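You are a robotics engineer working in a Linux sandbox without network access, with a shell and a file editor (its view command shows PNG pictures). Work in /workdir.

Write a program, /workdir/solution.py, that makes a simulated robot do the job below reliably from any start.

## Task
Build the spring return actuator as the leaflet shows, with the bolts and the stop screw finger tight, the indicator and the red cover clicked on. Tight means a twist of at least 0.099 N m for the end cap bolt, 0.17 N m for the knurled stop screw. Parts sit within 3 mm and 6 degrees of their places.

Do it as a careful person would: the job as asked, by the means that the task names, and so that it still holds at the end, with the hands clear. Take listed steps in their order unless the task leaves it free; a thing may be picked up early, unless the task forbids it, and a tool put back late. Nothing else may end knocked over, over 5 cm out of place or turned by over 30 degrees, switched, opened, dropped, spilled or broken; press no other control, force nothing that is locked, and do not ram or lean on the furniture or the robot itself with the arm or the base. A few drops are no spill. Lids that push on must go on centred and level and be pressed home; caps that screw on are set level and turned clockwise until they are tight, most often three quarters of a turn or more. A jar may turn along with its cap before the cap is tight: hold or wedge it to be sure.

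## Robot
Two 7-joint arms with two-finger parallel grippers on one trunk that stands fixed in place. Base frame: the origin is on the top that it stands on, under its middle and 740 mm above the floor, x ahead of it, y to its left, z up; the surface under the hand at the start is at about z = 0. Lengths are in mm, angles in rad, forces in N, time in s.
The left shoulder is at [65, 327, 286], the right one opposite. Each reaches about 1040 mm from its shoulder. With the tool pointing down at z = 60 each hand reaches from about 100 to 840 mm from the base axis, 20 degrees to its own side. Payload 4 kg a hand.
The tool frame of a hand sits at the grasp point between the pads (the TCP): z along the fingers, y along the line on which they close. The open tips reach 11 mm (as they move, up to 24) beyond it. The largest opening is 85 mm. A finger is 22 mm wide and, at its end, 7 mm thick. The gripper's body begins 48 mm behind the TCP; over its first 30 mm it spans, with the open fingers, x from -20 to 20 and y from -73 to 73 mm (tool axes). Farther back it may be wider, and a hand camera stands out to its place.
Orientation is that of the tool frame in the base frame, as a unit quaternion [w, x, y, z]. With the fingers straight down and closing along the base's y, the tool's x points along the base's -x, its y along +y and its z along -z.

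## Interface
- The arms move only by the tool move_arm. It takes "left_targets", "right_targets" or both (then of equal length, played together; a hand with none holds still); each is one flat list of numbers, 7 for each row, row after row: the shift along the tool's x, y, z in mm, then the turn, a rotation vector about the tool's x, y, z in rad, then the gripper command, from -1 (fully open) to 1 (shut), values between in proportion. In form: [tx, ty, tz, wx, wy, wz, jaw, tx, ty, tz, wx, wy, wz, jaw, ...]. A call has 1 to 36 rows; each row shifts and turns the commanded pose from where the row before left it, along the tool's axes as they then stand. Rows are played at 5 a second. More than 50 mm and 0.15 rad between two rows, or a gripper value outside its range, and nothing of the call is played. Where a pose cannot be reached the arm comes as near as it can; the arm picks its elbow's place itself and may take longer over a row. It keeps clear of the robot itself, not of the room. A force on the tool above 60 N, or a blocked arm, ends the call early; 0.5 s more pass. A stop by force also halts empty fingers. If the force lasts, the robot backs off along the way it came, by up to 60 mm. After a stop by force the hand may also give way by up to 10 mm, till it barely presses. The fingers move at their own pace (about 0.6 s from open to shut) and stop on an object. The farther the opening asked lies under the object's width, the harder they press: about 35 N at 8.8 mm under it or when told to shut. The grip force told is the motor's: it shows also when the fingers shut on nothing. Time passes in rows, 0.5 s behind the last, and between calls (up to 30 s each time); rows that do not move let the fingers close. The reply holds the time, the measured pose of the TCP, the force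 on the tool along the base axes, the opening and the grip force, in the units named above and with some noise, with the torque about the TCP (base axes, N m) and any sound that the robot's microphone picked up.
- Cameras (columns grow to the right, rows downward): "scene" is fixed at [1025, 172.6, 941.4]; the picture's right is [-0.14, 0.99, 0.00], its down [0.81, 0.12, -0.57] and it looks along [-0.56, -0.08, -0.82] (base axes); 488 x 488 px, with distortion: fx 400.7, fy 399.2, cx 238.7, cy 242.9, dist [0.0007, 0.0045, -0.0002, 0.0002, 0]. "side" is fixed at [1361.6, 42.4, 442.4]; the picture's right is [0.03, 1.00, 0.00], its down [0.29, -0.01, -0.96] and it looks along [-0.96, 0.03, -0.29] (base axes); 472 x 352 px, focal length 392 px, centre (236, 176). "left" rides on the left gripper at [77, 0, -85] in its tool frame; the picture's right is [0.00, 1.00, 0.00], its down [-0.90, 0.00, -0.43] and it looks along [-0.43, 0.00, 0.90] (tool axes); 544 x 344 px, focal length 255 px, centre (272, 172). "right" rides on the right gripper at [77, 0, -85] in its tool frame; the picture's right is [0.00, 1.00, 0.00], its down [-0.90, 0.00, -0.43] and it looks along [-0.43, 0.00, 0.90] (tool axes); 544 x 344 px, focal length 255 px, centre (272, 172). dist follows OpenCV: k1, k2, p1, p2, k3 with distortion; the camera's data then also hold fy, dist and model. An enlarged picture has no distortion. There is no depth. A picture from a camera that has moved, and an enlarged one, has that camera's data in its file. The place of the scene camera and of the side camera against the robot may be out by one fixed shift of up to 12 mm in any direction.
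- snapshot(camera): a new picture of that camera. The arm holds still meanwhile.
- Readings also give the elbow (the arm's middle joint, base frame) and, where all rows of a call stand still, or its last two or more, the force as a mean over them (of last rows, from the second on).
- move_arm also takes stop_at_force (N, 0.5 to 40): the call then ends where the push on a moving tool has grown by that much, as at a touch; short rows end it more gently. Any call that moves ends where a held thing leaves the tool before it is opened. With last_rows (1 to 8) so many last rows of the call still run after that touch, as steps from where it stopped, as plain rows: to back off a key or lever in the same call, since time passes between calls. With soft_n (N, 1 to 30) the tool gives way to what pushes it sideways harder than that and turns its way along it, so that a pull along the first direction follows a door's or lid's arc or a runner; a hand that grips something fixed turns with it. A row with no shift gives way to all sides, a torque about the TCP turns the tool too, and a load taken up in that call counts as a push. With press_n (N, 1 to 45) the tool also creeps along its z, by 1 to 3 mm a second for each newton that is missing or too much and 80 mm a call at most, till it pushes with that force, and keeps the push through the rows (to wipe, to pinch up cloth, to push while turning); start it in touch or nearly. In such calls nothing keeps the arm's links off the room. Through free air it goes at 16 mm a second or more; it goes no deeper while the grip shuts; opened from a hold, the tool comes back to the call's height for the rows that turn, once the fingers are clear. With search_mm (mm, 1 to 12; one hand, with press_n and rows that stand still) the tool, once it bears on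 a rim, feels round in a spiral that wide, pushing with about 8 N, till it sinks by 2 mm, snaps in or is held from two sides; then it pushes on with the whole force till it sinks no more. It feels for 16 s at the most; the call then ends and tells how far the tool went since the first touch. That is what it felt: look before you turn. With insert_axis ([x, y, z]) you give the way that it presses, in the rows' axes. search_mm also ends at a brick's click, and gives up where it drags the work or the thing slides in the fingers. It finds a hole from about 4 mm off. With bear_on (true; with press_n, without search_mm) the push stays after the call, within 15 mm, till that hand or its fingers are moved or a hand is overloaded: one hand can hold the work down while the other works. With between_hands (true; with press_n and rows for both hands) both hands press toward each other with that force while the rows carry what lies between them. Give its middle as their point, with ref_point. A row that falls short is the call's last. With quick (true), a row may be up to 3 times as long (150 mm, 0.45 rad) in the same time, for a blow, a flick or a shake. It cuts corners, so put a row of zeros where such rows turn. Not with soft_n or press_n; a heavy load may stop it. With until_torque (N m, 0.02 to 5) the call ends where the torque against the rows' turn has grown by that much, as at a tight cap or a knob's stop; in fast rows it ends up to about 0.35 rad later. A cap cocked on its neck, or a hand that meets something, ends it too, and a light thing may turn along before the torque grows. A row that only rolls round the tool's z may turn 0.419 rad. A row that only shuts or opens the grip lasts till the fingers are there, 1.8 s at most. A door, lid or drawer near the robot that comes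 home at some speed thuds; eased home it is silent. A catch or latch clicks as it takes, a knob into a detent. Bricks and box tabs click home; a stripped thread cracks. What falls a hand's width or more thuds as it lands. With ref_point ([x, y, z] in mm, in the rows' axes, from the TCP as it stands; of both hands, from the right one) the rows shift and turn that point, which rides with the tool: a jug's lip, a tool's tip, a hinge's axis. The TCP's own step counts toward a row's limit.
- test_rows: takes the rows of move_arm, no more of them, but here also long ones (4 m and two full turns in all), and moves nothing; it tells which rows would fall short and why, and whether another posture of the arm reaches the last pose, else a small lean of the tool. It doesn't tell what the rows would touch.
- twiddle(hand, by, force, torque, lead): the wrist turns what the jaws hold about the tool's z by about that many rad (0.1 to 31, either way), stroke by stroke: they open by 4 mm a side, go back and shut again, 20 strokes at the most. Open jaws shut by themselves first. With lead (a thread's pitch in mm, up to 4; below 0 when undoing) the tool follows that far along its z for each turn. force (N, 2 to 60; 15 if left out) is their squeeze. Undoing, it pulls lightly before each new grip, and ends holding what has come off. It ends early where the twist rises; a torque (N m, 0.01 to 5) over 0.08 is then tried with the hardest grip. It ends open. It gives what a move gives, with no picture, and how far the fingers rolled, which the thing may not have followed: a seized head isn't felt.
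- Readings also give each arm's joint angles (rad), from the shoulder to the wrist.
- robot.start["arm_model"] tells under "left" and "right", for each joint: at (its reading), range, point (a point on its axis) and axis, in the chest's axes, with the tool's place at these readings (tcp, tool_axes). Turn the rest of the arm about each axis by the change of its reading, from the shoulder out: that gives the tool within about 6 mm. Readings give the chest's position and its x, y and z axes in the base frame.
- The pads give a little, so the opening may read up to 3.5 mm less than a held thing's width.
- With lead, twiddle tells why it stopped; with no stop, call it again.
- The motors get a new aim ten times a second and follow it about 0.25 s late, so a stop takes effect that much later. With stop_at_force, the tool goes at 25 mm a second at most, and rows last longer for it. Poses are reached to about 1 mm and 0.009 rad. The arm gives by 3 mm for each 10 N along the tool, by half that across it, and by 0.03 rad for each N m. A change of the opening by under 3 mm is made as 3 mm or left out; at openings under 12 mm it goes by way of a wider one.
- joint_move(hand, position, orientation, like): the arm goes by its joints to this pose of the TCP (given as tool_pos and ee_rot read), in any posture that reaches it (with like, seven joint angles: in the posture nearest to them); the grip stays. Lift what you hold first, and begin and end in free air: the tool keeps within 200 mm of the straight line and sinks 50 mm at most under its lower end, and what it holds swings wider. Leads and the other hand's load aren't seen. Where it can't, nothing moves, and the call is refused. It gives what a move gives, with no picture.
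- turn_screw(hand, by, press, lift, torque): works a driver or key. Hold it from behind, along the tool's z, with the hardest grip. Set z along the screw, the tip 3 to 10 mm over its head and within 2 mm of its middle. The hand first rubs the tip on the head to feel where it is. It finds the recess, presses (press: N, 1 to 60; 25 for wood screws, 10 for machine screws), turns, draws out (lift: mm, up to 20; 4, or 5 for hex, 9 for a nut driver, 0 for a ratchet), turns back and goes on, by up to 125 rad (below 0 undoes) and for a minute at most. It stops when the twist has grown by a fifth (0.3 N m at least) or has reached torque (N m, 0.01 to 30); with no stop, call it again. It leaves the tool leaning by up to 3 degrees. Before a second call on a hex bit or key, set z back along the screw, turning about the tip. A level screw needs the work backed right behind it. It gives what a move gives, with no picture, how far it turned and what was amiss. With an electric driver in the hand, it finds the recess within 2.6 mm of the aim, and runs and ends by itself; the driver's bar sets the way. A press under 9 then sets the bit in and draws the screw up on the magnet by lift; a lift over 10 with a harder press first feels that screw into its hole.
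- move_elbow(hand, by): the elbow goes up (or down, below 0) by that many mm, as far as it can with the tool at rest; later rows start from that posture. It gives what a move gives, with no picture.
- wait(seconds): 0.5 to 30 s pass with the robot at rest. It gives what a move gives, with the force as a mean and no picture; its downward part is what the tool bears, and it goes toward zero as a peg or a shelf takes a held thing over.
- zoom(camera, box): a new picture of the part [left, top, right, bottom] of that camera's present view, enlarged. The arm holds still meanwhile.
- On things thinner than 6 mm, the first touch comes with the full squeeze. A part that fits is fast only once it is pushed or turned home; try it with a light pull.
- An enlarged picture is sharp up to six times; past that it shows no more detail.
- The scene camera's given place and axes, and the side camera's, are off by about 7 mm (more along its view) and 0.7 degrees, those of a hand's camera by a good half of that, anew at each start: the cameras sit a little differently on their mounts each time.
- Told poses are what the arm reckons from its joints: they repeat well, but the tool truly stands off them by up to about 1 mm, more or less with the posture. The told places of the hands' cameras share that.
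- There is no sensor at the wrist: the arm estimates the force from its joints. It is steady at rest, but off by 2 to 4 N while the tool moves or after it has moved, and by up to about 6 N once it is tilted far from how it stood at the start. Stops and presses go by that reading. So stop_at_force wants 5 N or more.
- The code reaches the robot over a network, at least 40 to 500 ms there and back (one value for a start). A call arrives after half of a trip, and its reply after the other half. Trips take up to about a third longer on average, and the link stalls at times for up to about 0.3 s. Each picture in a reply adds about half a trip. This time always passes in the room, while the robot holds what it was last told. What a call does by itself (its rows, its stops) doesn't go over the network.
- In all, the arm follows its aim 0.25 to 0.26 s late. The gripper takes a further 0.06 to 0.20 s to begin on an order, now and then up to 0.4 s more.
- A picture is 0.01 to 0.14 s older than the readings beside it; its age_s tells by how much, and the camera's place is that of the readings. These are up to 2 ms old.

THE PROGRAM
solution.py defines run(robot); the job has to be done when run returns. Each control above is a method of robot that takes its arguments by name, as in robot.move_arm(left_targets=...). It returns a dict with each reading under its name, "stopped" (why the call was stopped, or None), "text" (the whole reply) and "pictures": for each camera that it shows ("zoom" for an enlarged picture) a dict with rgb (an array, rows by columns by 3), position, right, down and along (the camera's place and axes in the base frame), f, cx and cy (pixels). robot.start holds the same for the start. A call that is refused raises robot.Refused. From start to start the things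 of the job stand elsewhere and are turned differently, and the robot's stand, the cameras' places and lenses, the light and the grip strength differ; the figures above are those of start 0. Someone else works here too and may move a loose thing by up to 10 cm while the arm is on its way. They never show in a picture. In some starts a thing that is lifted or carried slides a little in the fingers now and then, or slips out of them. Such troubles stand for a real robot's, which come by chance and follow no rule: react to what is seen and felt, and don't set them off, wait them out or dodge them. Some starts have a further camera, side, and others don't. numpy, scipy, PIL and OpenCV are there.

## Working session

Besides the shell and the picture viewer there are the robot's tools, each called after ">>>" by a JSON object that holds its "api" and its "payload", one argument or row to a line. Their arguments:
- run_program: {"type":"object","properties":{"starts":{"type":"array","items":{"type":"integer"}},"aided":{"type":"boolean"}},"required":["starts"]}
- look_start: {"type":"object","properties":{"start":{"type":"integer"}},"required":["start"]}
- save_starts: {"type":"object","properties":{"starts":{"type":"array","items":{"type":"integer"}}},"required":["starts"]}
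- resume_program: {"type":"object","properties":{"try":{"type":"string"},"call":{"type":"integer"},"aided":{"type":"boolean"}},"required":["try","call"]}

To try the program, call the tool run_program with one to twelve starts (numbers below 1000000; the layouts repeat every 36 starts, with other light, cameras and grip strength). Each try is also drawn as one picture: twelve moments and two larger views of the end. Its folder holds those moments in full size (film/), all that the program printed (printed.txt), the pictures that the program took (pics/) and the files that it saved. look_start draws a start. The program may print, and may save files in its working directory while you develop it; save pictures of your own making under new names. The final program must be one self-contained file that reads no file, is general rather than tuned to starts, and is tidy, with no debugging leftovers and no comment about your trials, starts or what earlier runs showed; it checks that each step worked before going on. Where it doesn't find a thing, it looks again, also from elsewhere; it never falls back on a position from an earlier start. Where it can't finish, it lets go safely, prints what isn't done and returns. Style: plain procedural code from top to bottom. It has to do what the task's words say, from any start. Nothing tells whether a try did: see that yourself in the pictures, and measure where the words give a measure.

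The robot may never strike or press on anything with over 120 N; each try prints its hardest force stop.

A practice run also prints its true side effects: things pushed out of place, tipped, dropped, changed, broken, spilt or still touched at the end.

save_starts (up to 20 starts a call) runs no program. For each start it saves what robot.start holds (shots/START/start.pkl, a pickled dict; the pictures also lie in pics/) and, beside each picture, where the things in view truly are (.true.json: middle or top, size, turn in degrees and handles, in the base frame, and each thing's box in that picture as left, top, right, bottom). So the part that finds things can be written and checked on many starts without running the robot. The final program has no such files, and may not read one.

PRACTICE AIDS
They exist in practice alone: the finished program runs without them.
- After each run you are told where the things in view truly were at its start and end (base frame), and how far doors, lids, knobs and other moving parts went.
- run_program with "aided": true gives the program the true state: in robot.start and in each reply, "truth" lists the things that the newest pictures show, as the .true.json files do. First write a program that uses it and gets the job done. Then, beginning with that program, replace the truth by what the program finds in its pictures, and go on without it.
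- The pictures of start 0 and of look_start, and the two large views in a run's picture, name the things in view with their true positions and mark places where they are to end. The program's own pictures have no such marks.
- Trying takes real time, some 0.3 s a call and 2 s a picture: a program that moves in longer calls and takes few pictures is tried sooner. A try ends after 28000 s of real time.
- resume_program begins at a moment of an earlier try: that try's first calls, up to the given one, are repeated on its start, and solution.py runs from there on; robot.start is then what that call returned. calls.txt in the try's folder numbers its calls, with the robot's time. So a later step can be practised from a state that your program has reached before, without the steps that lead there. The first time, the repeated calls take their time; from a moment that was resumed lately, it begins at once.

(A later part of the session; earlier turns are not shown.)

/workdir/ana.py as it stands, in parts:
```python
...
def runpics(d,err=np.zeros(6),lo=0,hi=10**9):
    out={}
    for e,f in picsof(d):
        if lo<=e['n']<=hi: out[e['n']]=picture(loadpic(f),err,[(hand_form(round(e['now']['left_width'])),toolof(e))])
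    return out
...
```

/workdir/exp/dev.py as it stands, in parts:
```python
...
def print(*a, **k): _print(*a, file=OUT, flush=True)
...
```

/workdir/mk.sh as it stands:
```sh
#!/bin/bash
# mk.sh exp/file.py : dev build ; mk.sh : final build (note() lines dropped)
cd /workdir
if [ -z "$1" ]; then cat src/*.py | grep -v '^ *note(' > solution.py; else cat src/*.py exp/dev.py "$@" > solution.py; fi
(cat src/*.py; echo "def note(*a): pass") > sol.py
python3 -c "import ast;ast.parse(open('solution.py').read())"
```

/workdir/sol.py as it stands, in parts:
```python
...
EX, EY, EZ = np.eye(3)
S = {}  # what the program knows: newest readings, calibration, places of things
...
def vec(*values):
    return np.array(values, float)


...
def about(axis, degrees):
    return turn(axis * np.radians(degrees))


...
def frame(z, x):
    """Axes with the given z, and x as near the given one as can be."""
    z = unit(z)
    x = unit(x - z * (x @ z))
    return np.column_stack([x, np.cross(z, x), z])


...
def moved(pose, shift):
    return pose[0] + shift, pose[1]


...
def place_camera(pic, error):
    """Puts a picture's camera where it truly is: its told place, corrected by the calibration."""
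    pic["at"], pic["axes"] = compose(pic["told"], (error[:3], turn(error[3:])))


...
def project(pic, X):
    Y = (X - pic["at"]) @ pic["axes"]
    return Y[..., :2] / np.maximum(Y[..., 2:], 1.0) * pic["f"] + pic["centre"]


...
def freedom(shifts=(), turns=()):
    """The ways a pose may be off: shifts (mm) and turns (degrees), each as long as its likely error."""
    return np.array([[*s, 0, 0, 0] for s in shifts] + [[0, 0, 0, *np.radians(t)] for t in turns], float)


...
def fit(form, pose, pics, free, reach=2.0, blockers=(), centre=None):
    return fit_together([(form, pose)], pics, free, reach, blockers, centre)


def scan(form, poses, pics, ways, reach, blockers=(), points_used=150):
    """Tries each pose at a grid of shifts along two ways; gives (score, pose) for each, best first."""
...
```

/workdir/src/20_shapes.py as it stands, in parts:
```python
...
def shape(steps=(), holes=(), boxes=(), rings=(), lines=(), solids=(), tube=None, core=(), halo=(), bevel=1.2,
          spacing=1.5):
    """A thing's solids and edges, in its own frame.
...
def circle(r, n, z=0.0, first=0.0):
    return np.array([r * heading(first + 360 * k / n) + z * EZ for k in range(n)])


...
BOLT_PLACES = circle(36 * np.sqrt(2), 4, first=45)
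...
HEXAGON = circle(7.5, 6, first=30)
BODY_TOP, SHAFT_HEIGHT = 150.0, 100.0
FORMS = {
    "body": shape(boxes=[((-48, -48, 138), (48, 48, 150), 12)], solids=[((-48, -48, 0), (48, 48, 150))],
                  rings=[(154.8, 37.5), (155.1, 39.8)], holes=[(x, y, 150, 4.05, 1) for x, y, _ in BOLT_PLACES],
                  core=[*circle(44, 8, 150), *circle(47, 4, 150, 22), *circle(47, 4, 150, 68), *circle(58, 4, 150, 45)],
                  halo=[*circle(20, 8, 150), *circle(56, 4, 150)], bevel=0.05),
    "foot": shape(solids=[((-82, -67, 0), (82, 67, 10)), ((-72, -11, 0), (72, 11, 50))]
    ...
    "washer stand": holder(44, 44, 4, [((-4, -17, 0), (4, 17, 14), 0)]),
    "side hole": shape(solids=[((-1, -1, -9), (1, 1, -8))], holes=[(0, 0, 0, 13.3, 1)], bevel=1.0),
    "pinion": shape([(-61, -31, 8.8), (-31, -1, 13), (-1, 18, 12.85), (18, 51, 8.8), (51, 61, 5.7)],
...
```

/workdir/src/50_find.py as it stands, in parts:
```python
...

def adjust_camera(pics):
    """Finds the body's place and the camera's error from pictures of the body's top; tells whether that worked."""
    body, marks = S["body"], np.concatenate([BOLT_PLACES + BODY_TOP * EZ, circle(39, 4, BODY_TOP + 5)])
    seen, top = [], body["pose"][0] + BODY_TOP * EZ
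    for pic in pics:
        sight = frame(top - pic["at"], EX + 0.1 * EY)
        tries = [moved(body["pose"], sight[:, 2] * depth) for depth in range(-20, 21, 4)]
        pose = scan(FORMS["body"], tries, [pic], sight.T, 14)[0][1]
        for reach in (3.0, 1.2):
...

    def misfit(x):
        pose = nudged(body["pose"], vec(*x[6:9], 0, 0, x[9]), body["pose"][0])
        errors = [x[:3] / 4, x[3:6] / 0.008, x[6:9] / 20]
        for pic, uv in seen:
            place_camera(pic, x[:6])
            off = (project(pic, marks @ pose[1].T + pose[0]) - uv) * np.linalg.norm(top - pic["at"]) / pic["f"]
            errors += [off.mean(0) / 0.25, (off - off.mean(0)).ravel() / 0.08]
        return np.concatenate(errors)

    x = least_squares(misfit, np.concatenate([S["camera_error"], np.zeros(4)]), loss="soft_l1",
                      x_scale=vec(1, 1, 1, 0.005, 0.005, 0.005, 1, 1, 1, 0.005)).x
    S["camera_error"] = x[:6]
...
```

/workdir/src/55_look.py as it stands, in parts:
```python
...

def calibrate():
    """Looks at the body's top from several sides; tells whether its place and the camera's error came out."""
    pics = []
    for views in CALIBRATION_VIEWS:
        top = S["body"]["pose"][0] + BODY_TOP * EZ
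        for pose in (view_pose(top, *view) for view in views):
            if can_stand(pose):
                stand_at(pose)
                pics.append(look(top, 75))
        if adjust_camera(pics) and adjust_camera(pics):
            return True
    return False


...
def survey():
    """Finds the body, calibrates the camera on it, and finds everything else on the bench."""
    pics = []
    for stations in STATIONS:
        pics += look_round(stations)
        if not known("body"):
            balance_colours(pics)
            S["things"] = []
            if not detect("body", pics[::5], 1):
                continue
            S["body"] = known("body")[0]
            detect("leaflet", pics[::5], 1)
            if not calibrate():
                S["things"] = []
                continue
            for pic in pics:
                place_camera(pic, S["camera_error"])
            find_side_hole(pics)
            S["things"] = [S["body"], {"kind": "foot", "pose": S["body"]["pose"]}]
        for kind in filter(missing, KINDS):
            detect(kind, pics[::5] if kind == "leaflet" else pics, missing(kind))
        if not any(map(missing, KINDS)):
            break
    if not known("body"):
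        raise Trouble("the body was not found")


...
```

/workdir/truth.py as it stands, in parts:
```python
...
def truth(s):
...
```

```bash
cd /workdir && cat src/70_steps.py exp/dev.py exp/notw.py ana.py truth.py
```

```text
# ---------------------------------------------------------------- the assembly

SIDEWAYS = frame(-EY, EX)
HOMES = {"pinion": ((0, -15, SHAFT_HEIGHT), SIDEWAYS), "bush": ((0, -47.5, SHAFT_HEIGHT), SIDEWAYS),
         "collar": ((0, -62.3, SHAFT_HEIGHT), SIDEWAYS), "indicator": ((0, -74, SHAFT_HEIGHT), SIDEWAYS),
         "piston": ((0, 0, 150), np.eye(3)), "seal": ((0, 0, 152.3), np.eye(3)), "end cap": ((0, 0, 154), np.eye(3)),
         "washer": ((0, 0, 205.7), np.eye(3)), "stop screw": ((0, 0, 207.2), np.eye(3)),
         "cover": ((0, 0, 207.5), np.eye(3))}
THREADS = {"bolt": (1.25, 0.18), "stop screw": (1.5, 0.3)}  # pitch (mm), and the twist they are taken to (N m)
CLICKING = ("indicator", "cover")
# Where the finger tips can push a part that has stopped short: on the end at this z, with this opening.
PUSHED = {"pinion": (61, 0), "bush": (11, 21), "collar": (4, 21), "indicator": (8, 0), "piston": (16, 0),
          "end cap": (52, 18), "cover": (17, 0)}


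def along(home, by):
    return moved(home, by * home[1][:, 2])


def way_out(pose, home):
    """How far a part at this pose still stands out of its place."""
    return (pose[0] - home[0]) @ home[1][:, 2]


def press(axis, newtons, **options):
    rows = [[0] * 6] * 8
    return play(HAND, rows, press_n=newtons, insert_axis=(S["aim"][HAND][1].T @ -axis).tolist(), **options)


def insert(home):
    """Brings the held part into its place, as far as the fingers can follow, and lets go."""
    thing, axis = S["held"], home[1][:, 2]
    job = JOBS[thing["kind"]]

    def carrying(out):
        return compose(along(home, out), inverse(thing["in_hand"]))

    def left():
        return way_out(held_pose(), home) - job.short

    for attempt in range(3):
        travel(HAND, carrying(job.entry + 20))
        check_hold()
        checked(line(HAND, carrying(job.entry + 7)))
        line(HAND, carrying(job.short - (0 if thing["kind"] in ("pinion", "seal") else 3)), step=4, stop_at_force=9)
        note("guarded", thing["kind"], round(left(), 1), S["now"]["stopped"])
        if holding() and (job.push or left() > 2):
            press(axis, max(job.push, 10), search_mm=3 + attempt)
            note("pressed", round(left(), 1), S["heard"], S["now"]["stopped"])
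        if not holding():
            raise Trouble(f"the {thing['kind']} left the fingers")
        if left() < 2.5:
            return let_go()
        line(HAND, moved(S["aim"][HAND], axis * (job.entry + 15 - left() - job.short)), step=10)
    raise Trouble(f"the {thing['kind']} did not go in")


def measure(thing, home):
    """Looks at a part in the assembly; gives how far it stands out of its place, or None if it isn't in line with it."""
    kind, axis = thing["kind"], home[1][:, 2]
    pics = close_pictures(thing)
    across = [home[1][:, 0], home[1][:, 1]]
    free = freedom([2 * axis, *(0.5 * way for way in across)], [*across, 2 * axis][:2 + bool(KINDS[kind][2])])
    expected = way_out(thing["pose"], home)
    found = []
    for out in sorted(np.arange(0, JOBS[kind].entry + 4, 3.0) + expected % 3, key=lambda out: abs(out - expected)):
        found.append(refit(thing, along(home, out), pics, free, 2.0))
        if found[-1][0] > 0.45:
            break
    score, pose = max(found, key=lambda entry: entry[0])
    off = compose(inverse(home), pose)
    note("measured", kind, off[0], np.degrees(rotvec(off[1])), round(score, 2), len(found))
    if score < 0.25 or np.hypot(*off[0][:2]) > 2.5 or np.degrees(np.linalg.norm(rotvec(off[1]))) > 20:
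        return None
    thing["pose"], thing["score"] = pose, score
    return off[0][2]


def push_home(thing, home):
    """Pushes on the end of a part with the finger tips."""
    kind, axis = thing["kind"], home[1][:, 2]
    end, width = PUSHED[kind]
    out, options = way_out(thing["pose"], home), []
    for tilt, flip, spin in itertools.product((0, 70), (0, 180), SPINS):
        R = home[1] @ about(EZ, spin) @ about(EY, tilt) @ frame(-EZ, heading(flip))
        edge = 11 * np.sign(R[:, 0] @ axis) * R[:, 0] * (tilt > 0)
        pose = along(home, end)[0] + edge - R[:, 2] * tip_reach(width), R
        if angle_between(R[:, 2], -EZ) < 25:
            options.append((stance([pose])[0] + crowding([moved(pose, 3 * axis)], width, others(thing)), pose))
    cost, pose = min(options, key=lambda option: option[0])
    set_jaws(HAND, width)
    travel(HAND, moved(pose, (out + 15) * axis))
    line(HAND, moved(pose, -3 * axis), step=4, stop_at_force=12)
    note("pushed", (tool(HAND)[0] - pose[0]) @ axis, cost)
    press(axis, 45 if kind in CLICKING else 25)
    note("pushed on", (tool(HAND)[0] - pose[0]) @ axis, S["heard"], force(HAND))
    thing["pose"] = along(home, max(0, (tool(HAND)[0] - pose[0]) @ axis))
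    line(HAND, moved(S["aim"][HAND], 20 * axis), step=10)


def seat(thing, home):
    """Checks that a part that was let go is in its place, and pushes it there if need be; False if it isn't there."""
    kind = thing["kind"]
    for _ in range(3):
        out = measure(thing, home)
        if out is None:
            return False
        if out < (JOBS[kind].short + 2.5 if kind in THREADS else 1.8) and (kind not in CLICKING or S["heard"]):
            return True
        if kind not in PUSHED:
            return False
        push_home(thing, home)
    out = measure(thing, home)
    return out is not None and out < 2.5


def next_loose(kind):
    """The loose part of a kind to take next: awkward ones first, while there is most room for the hand."""
    loose = [thing for thing in known(kind) if not thing["fitted"]]
    if not loose:
        return search(kind)
    return min(loose, key=lambda thing: abs(thing["pose"][1][2, 2]) * 1000
               + min(distance(*post, thing["pose"][0]) for post in POSTS))


def make_safe():
    """After a step has gone wrong: draws the hand back and puts down what it still holds."""
    thing = S["held"]
    if holding():
        set_jaws(HAND, 0)
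    if holding():
        put_down(thing["pose"])
    elif thing:
        thing["pose"], S["held"] = held_pose(), None
        thing["lost"] = True
    line(HAND, backed(S["aim"][HAND], 30), step=15)


def assemble(kind, home):
    """Takes a part of a kind and fits it at a place; gives the part."""
    step = JOBS[kind].key or 15
    goals = [along(spun(home, spin, home[1][:, 2]), JOBS[kind].short) for spin in range(0, 360, step)]
    thing = None
    for _ in range(8):
        try:
            if thing is not None and thing.get("lost"):
                thing = search(kind, thing["pose"][0])
            thing = inspect(thing or next_loose(kind))
            grasp = plan_grasp(thing, goals, lambda by: by * home[1][:, 2])
            note("grasp", kind, grasp and (grasp["way"], round(grasp["cost"], 1), grasp["opening"]))
            if grasp is None:
                set_up(thing)
                continue
            place = along(grasp["goal"], -JOBS[kind].short)
            take(thing, grasp)
            S["heard"] = ""
            insert(place)
            if seat(thing, place):
                thing["fitted"], thing["home"] = True, place
                return thing
            forget(thing)
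            thing["lost"] = True
        except (Trouble, S["robot"].Refused) as trouble:
            print(f"Trying again: {trouble}.")
            make_safe()
    raise Trouble(f"the {kind} could not be fitted")


def tighten(thing):
    """Turns a bolt or screw that stands in its hole until it is down and tight."""
    kind, home = thing["kind"], thing["home"]
    pitch, torque = THREADS[kind]
    for _ in range(3):
        thing["pose"] = thing["pose"][0], frame(EZ, thing["pose"][1][:, 0])
        holds = [hold_pose(kind, 0, 0, 2.5, 0, spin) for spin in range(30, 390, 60)]
        hold = min(holds, key=lambda hold: min((cost + abs(joints[6] + 1.25) for cost, joints
                                                in postures(HAND, compose(thing["pose"], hold))), default=np.inf))
        come_down(thing, hold, JOBS[kind].width + 12)
        set_jaws(HAND, 0)
        line(HAND, moved(S["aim"][HAND], -3 * EZ), step=3, stop_at_force=6)
        lowest, tight = compose(home, hold)[0][2] - 2, False
        for _ in range(12):
            reply = call("twiddle", hand=HAND, by=31, force=15, torque=torque, lead=pitch)
            note("twiddled", tool(HAND)[0][2] - lowest - 2, reply["text"].splitlines()[-3:])
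            tight = "torque" in (reply["stopped"] or "")
            if reply["stopped"] or tool(HAND)[0][2] < lowest:
                break
        S["aim"][HAND], S["jaw"][HAND] = tool(HAND), 1 - 2 * opening(HAND) / 85
        thing["pose"] = along(home, max(0, tool(HAND)[0][2] - lowest - 2))
        line(HAND, backed(S["aim"][HAND], 45), step=15)
        out = measure(thing, home)
        if tight and out is not None and out < 1.5:
            return
    raise Trouble(f"the {kind} did not come tight")


def build(done):
    """The leaflet's steps in their order; each is added to the list when it is done."""
    survey()
    for kind in ("pinion", "bush", "collar", "indicator", "piston"):
        piston = assemble(kind, in_body(*HOMES[kind]))
        done.append(kind)
    pockets = in_body((0, 0, 163))[0], frame(EZ, piston["pose"][1][:, 0])
    for k in (0, 2, 4, 1, 3, 5):
        assemble("spring", compose(pockets, (POCKETS[k], np.eye(3))))
    done.append("springs")
    assemble("seal", (in_body(*HOMES["seal"])[0], pockets[1]))
    done.append("seal")
    cap = assemble("end cap", in_body(*HOMES["end cap"]))
    done.append("end cap")
    holes = in_body((0, 0, 190))[0], frame(EZ, cap["pose"][1][:, 0])
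    bolts = [assemble("bolt", compose(holes, (BOLT_PLACES[k], np.eye(3)))) for k in (0, 2, 1, 3)]
    for bolt in bolts:
        tighten(bolt)
    done.append("bolts")
    assemble("washer", in_body(*HOMES["washer"]))
    done.append("washer")
    tighten(assemble("stop screw", in_body(*HOMES["stop screw"])))
    done.append("stop screw")
    assemble("cover", in_body(*HOMES["cover"]))
    done.append("cover")


STEPS = ("pinion", "bush", "collar", "indicator", "piston", "springs", "seal", "end cap", "bolts", "washer",
         "stop screw", "cover")


def run(robot):
    begin(robot)
    done = []
    try:
        build(done)
    except (Trouble, robot.Refused) as trouble:
        print(f"Stopped: {trouble}.")
    try:
        if S["held"]:
            make_safe()
        travel(HAND, REST[HAND])
    except (Trouble, robot.Refused) as trouble:
        print(f"The hand could not be parked: {trouble}.")
    left = [step for step in STEPS if step not in done]
    print("Not done: " + ", ".join(left) + "." if left else "The actuator is built.")

# ================= dev only
import pickle, time, sys, traceback
np.set_printoptions(precision=2, suppress=True, linewidth=250)
_call = call
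_print = print
OUT = open('notes.txt', 'w')
def print(*a, **k): _print(*a, file=OUT, flush=True)
LOG = []
SNAP = []
def call(name, **a):
    r = _call(name, **a)
    n = S['ncall'] = S.get('ncall', 0) + 1
    LOG.append(dict(n=n, name=name, args=a, text=r.get('text'), stopped=r.get('stopped'), truth=r.get('truth'),
                    held=S['held'] and (S['held']['kind'], S['held'].get('in_hand')),
                    now={k: v for k, v in S['now'].items() if k not in ('arm_model', 'text', 'truth')}))
    t = [l for l in r['text'].split('\n') if l.startswith('heard')]
    if t or (r['stopped'] and 'as much as was asked' not in r['stopped'] and 'it sank' not in r['stopped'] and name != 'twiddle'):
        print(f'   !! [{n}]', name, t, r['stopped'])
    return r
def dump():
    pickle.dump(LOG, open('log.pkl', 'wb')); pickle.dump(SNAP, open('snap.pkl', 'wb'))
def state():
    return pickle.dumps({k: v for k, v in S.items() if k not in ('robot', 'now')})
def show(x):
    if isinstance(x, tuple) and len(x) == 2 and getattr(x[1], 'shape', 0) == (3, 3):
        p, R = compose(inverse(S['body']['pose']), x)
        return f"B{p} T{angle_between(R[:,2],EZ):.1f} z@{azimuth(R[:,2]):.0f} x@{azimuth(R[:,0]):.1f}"
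    if isinstance(x, float): return f'{x:.2f}'
    if isinstance(x, str) and len(x) > 60: return x[:10] + '..' + x[30:60]
    return str(x)
def note(*a):
    SNAP.append((S.get('ncall', 0), a[0], state()))
    print(f"[{S.get('ncall',0)} t={S['now']['clock']:.0f}]", *map(show, a))
_survey = survey
def survey():
    _survey()
    print('body', S['body']['pose'][0], azimuth(S['body']['pose'][1][:, 0]), S['camera_error'], 'gain', S['gain'])
    print('; '.join(f"{t['kind']} {np.round(compose(inverse(S['body']['pose']), t['pose'])[0]).astype(int).tolist()}" for t in S['things']))
    note('surveyed', 'missing', [k for k in KINDS if missing(k)])
_run = run
def run(robot):
    t0 = time.time()
    try: _run(robot)
    except Exception: print(traceback.format_exc()); _print('CRASH')
    finally:
        print('real', round(time.time() - t0), 'cpu', round(time.process_time())); dump(); _print(open('notes.txt').read().splitlines()[-2][:150])
def tighten(thing): pass
import pickle,json,glob,os,numpy as np,cv2
from PIL import Image
import sol
from sol import *
np.set_printoptions(precision=2, suppress=True, linewidth=200)
def rundir(n,start=None): return sorted(glob.glob(f'/workdir/runs/{n:03d}_*'))[0] if isinstance(n,int) else n
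def loadlog(n): return pickle.load(open(rundir(n)+'/log.pkl','rb'))
def zooms(n): return sorted(glob.glob(rundir(n)+'/pics/*_zoom.png'),key=lambda f:int(os.path.basename(f).split('_')[0]))
def loadpic(f):
    p={k:(np.array(v) if isinstance(v,list) else v) for k,v in json.load(open(f[:-4]+'.json')).items()}
    p['rgb']=np.array(Image.open(f).convert('RGB')); return p
def toolof(e,h='left'):
    w,x,y,z=e['now'][h+'_ee_rot']; return vec(*e['now'][h+'_tool_pos']),Rotation.from_quat([x,y,z,w]).as_matrix()
def picsof(n):
    L=[e for e in loadlog(n) if e['name']=='zoom']; Z=zooms(n); Z=Z[len(Z)-len(L):]
    return list(zip(L,Z))
def draw(pic,items,k=2,crop=None,color=(0,255,0),blockers=()):
    im=cv2.resize(np.clip(pic['rgb'],0,255).astype(np.uint8),None,fx=k,fy=k,interpolation=cv2.INTER_CUBIC)
    for form,pose in items:
        p,t=outline(form,pose,pic,blockers)
        if len(p)==0: continue
        uv=(project(pic,p@pose[1].T+pose[0])+0.5)*k-0.5
        for u,v in uv: cv2.circle(im,(int(round(u*16)),int(round(v*16))),12,color,-1,cv2.LINE_AA,4)
    if crop: im=im[crop[1]*k:crop[3]*k,crop[0]*k:crop[2]*k]
    return Image.fromarray(im)
def ortho(pic,pose,lo,hi,ppm,z=0,grid=5):
    "rectified view of plane z in the frame pose, with ticks"
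    xs=np.arange(lo[0],hi[0],1/ppm); ys=np.arange(hi[1],lo[1],-1/ppm)
    P=np.dstack([*np.meshgrid(xs,ys),np.full((len(ys),len(xs)),z)])
    im=np.clip(sample(pic['rgb'],project(pic,P@pose[1].T+pose[0])),0,255).astype(np.uint8).copy()
    for x in np.arange(np.ceil(lo[0]/grid)*grid,hi[0],grid):
        u=int(round((x-lo[0])*ppm))
        for y in np.arange(np.ceil(lo[1]/grid)*grid,hi[1],grid):
            v=int(round((hi[1]-y)*ppm)); cv2.circle(im,(u,v),1,(255,0,255),-1)
            if u<grid*ppm and y%(2*grid)==0: cv2.putText(im,f'{y:g}',(0,v),0,0.4,(0,255,0))
        if x%(2*grid)==0: cv2.putText(im,f'{x:g}',(u-8,im.shape[0]-3),0,0.4,(0,255,0))
    return Image.fromarray(im)
from mont import mont
def pic0(run,name):
    x=np.load('/workdir/cal0.npy'); return picture(loadpic(f'{rundir(run)}/pics/{name:03d}_zoom.png'),x[5:])
B0=(vec(364.87,201.35,0),about(EZ,45))
def inB(p,R=np.eye(3)): return compose(B0,(vec(*p),R))
def tri(pics,uvs):
    A=np.zeros((3,3)); b=np.zeros(3)
    for p,uv in zip(pics,uvs):
        d=unit(rays(p,uv)); M=np.eye(3)-np.outer(d,d); A+=M; b+=M@p['at']
    X=np.linalg.solve(A,b); return X
def toB(X): return (np.asarray(X)-B0[0])@B0[1]
def rzmap(pics,c,rs,zs,form=None,pose=None):
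    a=np.linspace(0,2*np.pi,72,endpoint=False); out=np.zeros((len(zs),len(rs)))
    T=np.column_stack([-np.sin(a),np.cos(a),0*a])
    for i,z in enumerate(zs):
        X=np.stack([c[0]+rs[:,None]*np.cos(a),c[1]+rs[:,None]*np.sin(a),np.full((len(rs),72),z)],-1).reshape(-1,3)
        for p in pics:
            uv,n,_=traced(p,(np.zeros(3),np.eye(3)),X,np.tile(T,(len(rs),1)))
            out[i]+=np.maximum(agreement(p,uv,n,1),0).reshape(len(rs),72).mean(1)/len(pics)
    mx=ndimage.maximum_filter(out,(9,5)); pk=sorted([(round(out[i,j],2),round(float(rs[j]),1),round(float(zs[i]),1)) for i,j in zip(*np.nonzero(out==mx))],reverse=True)
    return [tuple(map(float,p)) for p in pk[:10]]
def runpics(d,err=np.zeros(6),lo=0,hi=10**9):
    out={}
    for e,f in picsof(d):
        if lo<=e['n']<=hi: out[e['n']]=picture(loadpic(f),err,[(hand_form(round(e['now']['left_width'])),toolof(e))])
    return out
def restore(d,n,tag=None):
    "state at the last note up to call n"
    sn=[x for x in pickle.load(open(d+'/snap.pkl','rb')) if x[0]<=n and (tag is None or x[1]==tag)][-1]
    S.clear(); S.update(pickle.loads(sn[2])); S['now']=[e for e in loadlog(d) if e['n']<=max(sn[0],1)][-1]['now']; return sn[0]
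def fresh(f='v/a.png'):
    if os.path.exists(f): os.remove(f)
    return f
import json,glob,numpy as np
def truth(s):
    T={}
    for f in glob.glob(f'/workdir/shots/{s}/pics/*.true.json'):
        for t in json.load(open(f))['things']: T[(t['name'],tuple(t['centre']))]=t
    T=list(T.values()); p=[t for t in T if t['name']=='actuator pinion'][0]
    a=np.radians(45);R=np.array([[np.cos(a),np.sin(a)],[-np.sin(a),np.cos(a)]])
    o=np.array(p['centre'][:2])-R.T@(160,-135)
    for t in T: t['B']=R@(np.array(t['centre'][:2])-o)
    return o,T
if __name__=='__main__':
  for s in range(20):
    o,T=truth(s)
    print(s,o.round(),' '.join(f"({t['B'][0]:.0f},{t['B'][1]:.0f},{t['centre'][2]:.0f}{'' if t['tilt']==0 else ' T%d'%t['tilt']})" for t in T if 'spring' in t['name']), '|',' '.join(f"{t['name'][9:12]}({t['B'][0]:.0f},{t['B'][1]:.0f},{t['centre'][2]:.0f} y{t['yaw']-45:.0f} T{t['tilt']})" for t in T if t['name'] in('actuator piston','actuator end cap')))
  print(set(t['name'] for s in range(20) for t in truth(s)[1]))
```

```bash
cd /workdir && python3 - <<'EOF'
import re
p='src/20_shapes.py'; s=open(p).read()
s=s.replace('''BODY_TOP, SHAFT_HEIGHT = 150.0, 100.0
''','''BODY_TOP, SHAFT_HEIGHT = 150.0, 100.0
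# The light side faces of the open fingers' pads, in the tool frame.
PAD_FACES = vec(*[[(11.4, side * y, z) for y, z in ((43.7, -26.9), (48.9, -26.9), (48.9, 7.4), (43.7, 7.4))]
                  for side in (-1, 1)])
''')
s=s.replace('''    "side hole": shape(''','''    "pads": shape(lines=[(face[k - 1], face[k]) for face in PAD_FACES for k in range(4)],
                  solids=[((0, 0, -60), (1, 1, -59))], spacing=0.7),
    "side hole": shape(''')
open(p,'w').write(s)
p='src/50_find.py'; s=open(p).read()
old=s[s.index('def adjust_camera'):s.index('    def misfit')]
new='''def pad_sightings(pics):
    """For whole views that show the open fingers well: the picture, the pads' corners, and where they fall in it."""
    seen, corners = [], PAD_FACES.reshape(-1, 3)
    for pic in pics:
        told, bare = pic["fingers"][0][1], dict(pic, fingers=[])
        tries = [moved(told, pic["axes"][:, 2] * depth) for depth in range(-12, 13, 2)]
        pose = scan(FORMS["pads"], tries, [bare], pic["axes"].T, 8)[0][1]
        for reach in (2.0, 1.0):
            pose, share = fit(FORMS["pads"], pose, [bare], freedom(3 * np.eye(3), 0.5 * np.eye(3)), reach)
        if share > 0.75:
            seen.append((bare, corners @ told[1].T + told[0], project(pic, corners @ pose[1].T + pose[0])))
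    return seen


def adjust_camera(pics, pads):
    """Finds the body's place and the camera's error from pictures of the body's top; tells whether that worked."""
    body, marks = S["body"], np.concatenate([BOLT_PLACES + BODY_TOP * EZ, circle(39, 4, BODY_TOP + 5)])
    seen, top = [], body["pose"][0] + BODY_TOP * EZ
    for pic in pics:
        sight = frame(top - pic["at"], EX + 0.1 * EY)
        tries = [moved(body["pose"], sight[:, 2] * depth) for depth in range(-20, 21, 4)]
        pose = scan(FORMS["body"], tries, [pic], sight.T, 14)[0][1]
        for reach in (3.0, 1.2):
            pose, share = fit(FORMS["body"], pose, [pic], freedom(np.eye(3) * 4, np.eye(3) * 1.5), reach, centre=top)
        if share > 0.65:
            seen.append((pic, project(pic, marks @ pose[1].T + pose[0])))
    if len(seen) < 4:
        return False

'''
s=s.replace(old,new)
s=s.replace('''            errors += [off.mean(0) / 0.25, (off - off.mean(0)).ravel() / 0.08]
''','''            errors += [off.mean(0) / 0.25, (off - off.mean(0)).ravel() / 0.08]
        for pic, corners, uv in pads:
            place_camera(pic, x[:6])
            errors.append((project(pic, corners) - uv).ravel() / 1.0)
''')
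open(p,'w').write(s)
p='src/55_look.py'; s=open(p).read()
s=s.replace('''def calibrate():
    """Looks at the body's top from several sides; tells whether its place and the camera's error came out."""
    pics = []''','''def calibrate(whole_views):
    """Looks at the body's top from several sides; tells whether its place and the camera's error came out."""
    pics, pads = [], pad_sightings(whole_views)''')
s=s.replace("adjust_camera(pics) and adjust_camera(pics)","adjust_camera(pics, pads) and adjust_camera(pics, pads)")
s=s.replace("if not calibrate():","if not calibrate(pics[::5]):")
open(p,'w').write(s)
EOF
./mk.sh exp/notw.py; cat > tf.py <<'EOF'
from ana import *
from truth import truth
for d in sorted(glob.glob('runs/01[34]_*')):
    s=int(d.split('start')[1]); o,T=truth(s); P=list(runpics(d).values()); out=[]
    for use in (0,1):
        for p in P: place_camera(p,np.zeros(6))
        S.clear(); S.update(things=[],bench=0.0,camera_error=np.zeros(6),body=dict(kind='body',pose=(vec(*o,0),about(EZ,45))))
        pads=pad_sightings(P[:20:5]) if use else []
        adjust_camera(P[20:27],pads); adjust_camera(P[20:27],pads)
        out+=[len(pads),S['body']['pose'][0]-vec(*o,0),S['camera_error'][:3]]
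    print(d[5:],*out)
EOF
OMP_NUM_THREADS=1 python3 tf.py
```

```text
013_start1 0 [-0.45 -0.31  0.08] [-3.39 -2.54  2.78] 4 [-0.41 -0.16 -0.14] [-4.02 -2.6   3.01]
013_start11 0 [-0.16  0.86 -0.28] [-0.42 -0.85  1.17] 4 [-0.16  0.75 -0.18] [ 0.04 -0.84  1.08]
013_start12 0 [0.53 0.22 0.08] [ 3.97 -0.73 -1.83] 4 [0.46 0.12 0.14] [ 4.38 -0.59 -1.89]
013_start17 0 [ 1.14 -0.25  0.34] [0.85 1.27 3.32] 4 [ 0.96 -0.16 -0.36] [1.   1.08 4.  ]
013_start19 0 [ 0.29 -0.69 -0.46] [ 1.64 -3.34 -1.25] 4 [ 0.25 -0.71  0.19] [ 1.65 -2.6  -1.88]
013_start2 0 [-0.31  0.29 -0.07] [-1.38  4.08 -4.82] 4 [-0.3   0.36  0.05] [-1.78  4.26 -4.93]
013_start3 0 [ 1.08 -0.05 -0.43] [-0.72 -0.36 -9.94] 4 [ 1.03 -0.17  0.21] [ -0.43   0.26 -10.56]
013_start8 0 [ 0.35  0.43 -0.5 ] [-4.26 -0.27  5.16] 4 [0.26 0.21 0.22] [-3.66  0.37  4.47]
013_start9 0 [-1.09  0.3   0.06] [-0.67 -3.05 -2.4 ] 4 [-0.99  0.32 -0.17] [-0.96 -3.52 -2.18]
014_start0 0 [ 0.19 -0.19  1.03] [-0.25 -2.52 -6.1 ] 4 [ 0.11 -0.2   0.27] [ 0.16 -3.14 -5.35]
014_start12 0 [0.65 0.33 0.83] [ 3.21 -0.31 -2.56] 4 [0.52 0.26 0.36] [ 3.99 -0.52 -2.09]
014_start2 0 [-0.28  0.42  0.14] [-1.7   4.37 -4.8 ] 4 [-0.23  0.42  0.15] [-1.86  4.2  -4.81]
014_start9 0 [-0.99  0.37 -0.06] [-1.02 -3.04 -2.27] 4 [-0.94  0.34 -0.09] [-0.86 -3.27 -2.24]
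```

>>> {"api": "run_program", "payload": {
  "starts": [0,2,12],
  "aided": true
}}

```text
start 0: the program ran to its end; ended at 1139 s after 777 calls; force stops 0; side effects: none; picture: runs/015_start0/film.png
truly, at the start (base frame, mm): actuator pinion middle [573.0, 219.0, 19.0], turned 45.0 degrees; pinion bush middle [610.0, 264.0, 23.0], turned 45.0 degrees; thrust collar middle [651.0, 297.0, 21.0], turned 45.0 degrees; actuator piston middle [334.0, 34.0, 51.0], turned 74.0 degrees; return spring middle [358.0, -152.0, 19.0], turned 172.0 degrees; return spring middle [182.0, 138.0, 19.0], turned 29.0 degrees; return spring middle [211.0, 93.0, 19.0], turned 28.0 degrees; return spring middle [381.0, -96.0, 19.0], turned 130.0 degrees; return spring middle [442.0, 43.0, 19.0], turned 138.0 degrees; return spring middle [274.0, -160.0, 19.0], turned -136.0 degrees; end cap seal middle [138.0, 4.0, 17.0], turned 45.0 degrees; actuator end cap middle [497.0, 115.0, 26.0], turned -38.0 degrees; sealing washer middle [518.0, 331.0, 16.0], turned 45.0 degrees; indicator cap middle [689.0, 335.0, 25.0], turned 45.0 degrees; end cap bolt middle [430.0, 345.0, 34.0], turned 45.0 degrees; end cap bolt middle [462.0, 378.0, 34.0], turned 45.0 degrees
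truly, at the end (base frame, mm): actuator pinion middle [375.0, 191.0, 100.0], turned 45.0 degrees; pinion bush middle [398.0, 168.0, 100.0], turned 45.0 degrees; thrust collar middle [409.0, 157.0, 99.0], turned 45.0 degrees; actuator piston middle [364.0, 201.0, 125.0], turned 46.0 degrees; return spring middle [358.0, 225.0, 163.0], turned -83.0 degrees; return spring middle [381.0, 219.0, 163.0], turned 107.0 degrees; return spring middle [340.0, 207.0, 163.0], turned 106.0 degrees; return spring middle [381.0, -96.0, 19.0], turned 130.0 degrees; return spring middle [442.0, 43.0, 19.0], turned 138.0 degrees; return spring middle [371.0, 177.0, 163.0], turned -62.0 degrees; end cap seal middle [138.0, 4.0, 17.0], turned 45.0 degrees; actuator end cap middle [497.0, 115.0, 26.0], turned -38.0 degrees; sealing washer middle [518.0, 331.0, 16.0], turned 45.0 degrees; indicator cap middle [417.0, 149.0, 99.0], turned 45.0 degrees; end cap bolt middle [430.0, 345.0, 34.0], turned 45.0 degrees; end cap bolt middle [462.0, 378.0, 34.0], turned 45.0 degrees
Not done: springs, seal, end cap, bolts, washer, stop screw, cover.

start 2: the program ran to its end; ended at 1291 s after 899 calls; force stops 0; side effects: none; picture: runs/015_start2/film.png
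truly, at the start (base frame, mm): actuator pinion middle [573.0, 219.0, 19.0], turned 45.0 degrees; pinion bush middle [609.0, 265.0, 23.0], turned 45.0 degrees; thrust collar middle [650.0, 297.0, 21.0], turned 45.0 degrees; actuator piston middle [335.0, 44.0, 50.0], turned 153.0 degrees; return spring middle [185.0, -215.0, 19.0], turned 134.0 degrees; return spring middle [117.0, -107.0, 19.0], turned 166.0 degrees; return spring middle [459.0, -51.0, 19.0], turned -68.0 degrees; return spring middle [447.0, 59.0, 19.0], turned -179.0 degrees; return spring middle [196.0, 250.0, 19.0], turned 97.0 degrees; return spring middle [462.0, 193.0, 19.0], turned -23.0 degrees; end cap seal middle [138.0, 4.0, 17.0], turned 45.0 degrees; actuator end cap middle [141.0, 165.0, 26.0], turned -146.0 degrees; sealing washer middle [517.0, 331.0, 16.0], turned 45.0 degrees; indicator cap middle [689.0, 335.0, 25.0], turned 45.0 degrees; end cap bolt middle [430.0, 345.0, 34.0], turned 45.0 degrees; end cap bolt middle [462.0, 378.0, 34.0], turned 45.0 degrees
truly, at the end (base frame, mm): actuator pinion middle [375.0, 191.0, 100.0], turned 45.0 degrees; pinion bush middle [397.0, 168.0, 100.0], turned 45.0 degrees; thrust collar middle [408.0, 158.0, 99.0], turned 45.0 degrees; actuator piston middle [364.0, 202.0, 125.0], turned 45.0 degrees; return spring middle [370.0, 178.0, 163.0], turned 179.0 degrees; return spring middle [340.0, 208.0, 163.0], turned -90.0 degrees; return spring middle [459.0, -51.0, 19.0], turned -68.0 degrees; return spring middle [346.0, 184.0, 163.0], turned -119.0 degrees; return spring middle [382.0, 219.0, 163.0], turned 163.0 degrees; return spring middle [358.0, 226.0, 163.0], turned -143.0 degrees; end cap seal middle [138.0, 4.0, 17.0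], turned 45.0 degrees; actuator end cap middle [141.0, 165.0, 26.0], turned -146.0 degrees; sealing washer middle [517.0, 331.0, 16.0], turned 45.0 degrees; indicator cap middle [417.0, 149.0, 99.0], turned 45.0 degrees; end cap bolt middle [430.0, 345.0, 34.0], turned 45.0 degrees; end cap bolt middle [462.0, 378.0, 34.0], turned 45.0 degrees
Not done: springs, seal, end cap, bolts, washer, stop screw, cover.

start 12: the program ran to its end; ended at 416 s after 235 calls; force stops 0; side effects: none; picture: runs/015_start12/film.png
truly, at the start (base frame, mm): actuator pinion middle [573.0, 219.0, 19.0], turned 45.0 degrees; pinion bush middle [610.0, 264.0, 23.0], turned 45.0 degrees; thrust collar middle [651.0, 297.0, 21.0], turned 45.0 degrees; actuator piston middle [348.0, -62.0, 29.0], turned -22.0 degrees; return spring middle [69.0, -84.0, 19.0], turned 134.0 degrees; return spring middle [326.0, -151.0, 19.0], turned 78.0 degrees; return spring middle [152.0, 118.0, 19.0], turned 135.0 degrees; return spring middle [286.0, 70.0, 19.0], turned 70.0 degrees; return spring middle [222.0, -11.0, 19.0], turned -23.0 degrees; return spring middle [327.0, 276.0, 19.0], turned -83.0 degrees; end cap seal middle [138.0, 4.0, 17.0], turned 45.0 degrees; actuator end cap middle [409.0, 77.0, 26.0], turned -58.0 degrees; sealing washer middle [518.0, 331.0, 16.0], turned 45.0 degrees; indicator cap middle [689.0, 335.0, 25.0], turned 45.0 degrees; end cap bolt middle [430.0, 345.0, 34.0], turned 45.0 degrees; end cap bolt middle [462.0, 378.0, 34.0], turned 45.0 degrees
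truly, at the end (base frame, mm): actuator pinion middle [375.0, 191.0, 100.0], turned 45.0 degrees; pinion bush middle [397.0, 168.0, 100.0], turned 45.0 degrees; thrust collar middle [408.0, 158.0, 99.0], turned 45.0 degrees; actuator piston middle [365.0, 201.0, 125.0], turned 45.0 degrees; return spring middle [69.0, -84.0, 19.0], turned 134.0 degrees; return spring middle [326.0, -151.0, 19.0], turned 78.0 degrees; return spring middle [152.0, 118.0, 19.0], turned 135.0 degrees; return spring middle [286.0, 70.0, 19.0], turned 70.0 degrees; return spring middle [222.0, -11.0, 19.0], turned -23.0 degrees; return spring middle [327.0, 276.0, 19.0], turned -83.0 degrees; end cap seal middle [138.0, 4.0, 17.0], turned 45.0 degrees; actuator end cap middle [409.0, 77.0, 26.0], turned -58.0 degrees; sealing washer middle [518.0, 331.0, 16.0], turned 45.0 degrees; indicator cap middle [417.0, 149.0, 100.0], turned 45.0 degrees; end cap bolt middle [430.0, 345.0, 34.0], turned 45.0 degrees; end cap bolt middle [462.0, 378.0, 34.0], turned 45.0 degrees
Not done: springs, seal, end cap, bolts, washer, stop screw, cover.
```

```bash
cd /workdir && cut -c1-210 runs/015_start0/notes.txt
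```

```text
body [364.74 200.59   0.21] 44.869655135768525 [ 0.2  -3.05 -5.34 -0.   -0.    0.  ] gain [1.1  1.08 1.1 ]
body [0, 0, 0]; foot [0, 0, 0]; leaflet [177, 248, 129]; end cap [34, -155, 0]; piston [-140, -97, 75]; tray [241, -135, 1]; rack [241, 55, 0]; spring plate [-299, -111, -1]; seal plate [-299, 19, -1]; piston h
[43 t=68] surveyed missing []
[47 t=104] inspected pinion B[ 160.51 -133.96   18.39] T89.9 z@-90 x@153.0 0.51 0.52
[47 t=104] grasp pinion ((80, 5, 22.5, 180, 0), np.float64(0.8), 31.6)
[50 t=110] hover pinion [-0.54  0.19  0.  ] 0.49 0.51
[52 t=112] hover pinion [0.04 0.1  0.  ] 0.47 0.51
[55 t=115] bias pinion [-0.65 -0.    0.17] [-0.    1.18  0.  ] 17.50
[59 t=120] slide pinion [0.48 0.   0.12] [-0.    0.15  0.  ] 0.51 0.49
[61 t=126] guarded pinion -0.20 None
[69 t=136] measured pinion [-0.38 -0.08 13.11] [-0.14 -0.79 -0.  ] 0.49 1
[74 t=145] pushed -1.25 0.33
[75 t=147] pushed on -2.17  [ 17.2 -18.2  -2. ]
[83 t=157] measured pinion [-0.23 -0.12 -0.49] [ 0.01 -0.47  0.  ] 0.63 1
[87 t=163] inspected bush B[ 218.9  -128.59   23.98] T89.9 z@-90 x@145.6 0.40 0.39
[87 t=163] grasp bush ((80, 8, 1.9, 180, 0), np.float64(2.8), 47.4)
[90 t=169] hover bush [-0.84 -0.39  0.  ] 0.39 0.40
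[92 t=170] hover bush [ 0.97 -0.44  0.  ] 0.41 0.40
[95 t=174] bias bush [-0.11 -0.    0.21] [-0.    0.87  0.  ] 33.10
[98 t=178] slide bush [-0.78 -0.   -0.16] [-0.    0.11  0.  ] 0.39 0.43
[100 t=183] guarded bush 4.60 stopped in.. the force on the tool changed
[101 t=194] pressed -1.20  stopped in..it sank and bears again, or is
[110 t=206] measured bush [-0.29 -0.56 -0.26] [-0.12 -0.67  0.  ] 0.37 15
[114 t=213] inspected collar B[ 270.51 -133.21   20.37] T90.1 z@88 x@152.4 0.38 0.40
[114 t=213] grasp collar ((90, 5, -3.1, 180, 0), np.float64(2.9), 43.4)
[117 t=220] hover collar [0.15 0.3  0.  ] 0.22 0.38
[119 t=221] hover collar [-0.01  0.03  0.  ] 0.36 0.38
[122 t=225] bias collar [-0.28  0.    0.13] [0.   2.81 0.  ] 29.50
[125 t=229] slide collar [-0.19  0.    0.12] [ 0.    1.33 -0.  ] 0.37 0.33
[127 t=232] guarded collar -1.90 None
[128 t=239] pressed -2.60  stopped in..it sank and bears again, or is
[136 t=251] measured collar [ 0.11 -0.29  0.29] [ 0.29 -0.17 -0.  ] 0.29 8
[140 t=258] inspected indicator B[ 325.37 -134.2    25.54] T89.9 z@-90 x@0.2 0.48 0.53
[140 t=258] grasp indicator ((90, 5, -7, 180, 90), np.float64(0.3), 51.4)
[143 t=264] hover indicator [-0.62 -0.02  0.  ] 0.49 0.48
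[145 t=266] hover indicator [-0.57 -0.45  0.  ] 0.45 0.48
[148 t=270] bias indicator [-0.01  0.19  0.34] [-1.11 -0.   -0.46] 37.20
[151 t=274] slide indicator [ 0.01 -0.25  0.01] [-0.36  0.01  0.36] 0.53 0.61
   !! [153] move_arm ['heard: snap'] stopped in row 6 (left hand): the force on the tool changed by as much as was asked; the commanded pose now lies on the row's line, as far along as the tool got
[153 t=278] guarded indicator 3.00 stopped in..the force on the tool changed 
[154 t=289] pressed -5.60 heard: snap stopped in..it sank and bears again, or is
[163 t=301] measured indicator [ 0.52 -0.7   0.64] [-1.01 -0.04  1.15] 0.58 1
[172 t=316] inspected piston B[-139.73  -96.82   75.03] T0.5 z@64 x@28.7 0.55 0.55
[172 t=316] grasp piston ((0, 0, 2, 0, 270), np.float64(1.3), 30)
[176 t=328] hover piston [-0.2   0.08  0.  ] 0.68 0.55
[178 t=329] hover piston [-0.07 -0.05  0.  ] 0.67 0.55
[181 t=333] bias piston [0.   0.21 0.21] [ 1.14 -0.    0.78] 15.60
[186 t=341] slide piston [-0.01 -0.45  0.84] [-0.58  0.04 -1.97] 0.53 0.58
[188 t=347] guarded piston -0.20 stopped in.. the force on the tool changed
[189 t=356] pressed -1.50  stopped in..it sank and bears again, or is
[196 t=366] measured piston [-0.54  0.48 -0.09] [-0.27 -0.5  -0.76] 0.60 1
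[202 t=374] inspected spring B[-173.81   84.71   17.27] T0.2 z@152 x@-45.4 0.78 0.79
[202 t=374] grasp spring ((10, -2, 2, 0, 255), np.float64(1.3), 29.6)
[205 t=380] hover spring [0.09 0.13 0.  ] 0.82 0.78
[207 t=382] hover spring [-0.13 -0.03  0.  ] 0.84 0.78
[210 t=386] bias spring [ 0.02  0.06 -0.09] [ 0.24 -0.06  0.  ] 15.60
[215 t=392] slide spring [-0.01 -0.05  0.46] [-0.14  0.04 -0.  ] 0.58 0.59
[217 t=397] guarded spring 3.00 stopped in.. the force on the tool changed
[218 t=408] pressed -2.00  stopped in..it sank and bears again, or is
[225 t=417] measured spring [ 0.2  -0.14  0.43] [0.09 0.01 0.  ] 0.51 1
[231 t=424] inspected spring B[-185.47   32.12   17.11] T0.2 z@152 x@-45.5 0.66 0.66
[231 t=424] grasp spring ((0, 0, 8, 0, 210), np.float64(1.1), 29.6)
[234 t=432] hover spring [0.24 0.22 0.  ] 0.78 0.66
[236 t=434] hover spring [0.12 0.08 0.  ] 0.71 0.66
[239 t=437] bias spring [0.22 0.13 0.69] [ 0.56 -0.97  0.  ] 15.60
[243 t=444] slide spring [-0.27 -0.16 -0.78] [-0.31  0.54 -0.  ] 0.54 0.54
[245 t=448] guarded spring 2.70 stopped in.. the force on the tool changed
[246 t=458] pressed -2.10  stopped in..it sank and bears again, or is
[253 t=468] measured spring [-0.42  0.24 -0.51] [-0.3  -0.04 -0.  ] 0.53 1
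[258 t=476] inspected spring B[-318.89 -191.12   16.97] T0.2 z@152 x@-45.4 0.75 0.78
[258 t=476] grasp spring ((0, 0, 8, 0, 210), np.float64(0.2), 29.6)
[261 t=481] hover spring [0.32 0.28 0.  ] 0.74 0.75
[263 t=483] hover spring [-0.24  0.32  0.  ] 0.73 0.75
[266 t=486] bias spring [ 0.16  0.09 -0.09] [ 0.42 -0.74  0.  ] 16.10
[269 t=491] slide spring [-0.22 -0.13 -0.69] [-0.22  0.38  0.  ] 0.59 0.60
[271 t=495] guarded spring -1.20 None
[278 t=504] measured spring [-0.39 -0.03  1.13] [-0.04 -0.1  -0.  ] 0.46 1
[283 t=511] inspected spring B[-253.95 -245.3    17.47] T0.2 z@152 x@-45.4 0.80 0.81
[283 t=511] grasp spring ((0, 0, 8, 0, 225), np.float64(1.6), 29.6)
[286 t=528] hover spring [0.04 0.33 0.  ] 0.77 0.80
[288 t=530] hover spring [-0.08  0.05  0.  ] 0.76 0.80
[291 t=533] bias spring [0.06 0.06 0.08] [ 0.54 -0.54 -0.  ] 16.10
[295 t=540] slide spring [-0.22 -0.22 -0.05] [-0.52  0.52  0.  ] 0.61 0.59
[297 t=544] guarded spring -0.70 None
[305 t=555] measured spring [ 0.2  -0.14  1.97] [-0.05  0.13 -0.  ] 0.24 12
Trying again: no spring was found.
Trying again: no spring was found.
Trying again: no spring was found.
Trying again: no spring was found.
Trying again: no spring was found.
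Trying again: no spring was found.
Trying again: no spring was found.
Stopped: the spring could not be fitted.
Not done: springs, seal, end cap, bolts, washer, stop screw, cover.
real 1030 cpu 183
```

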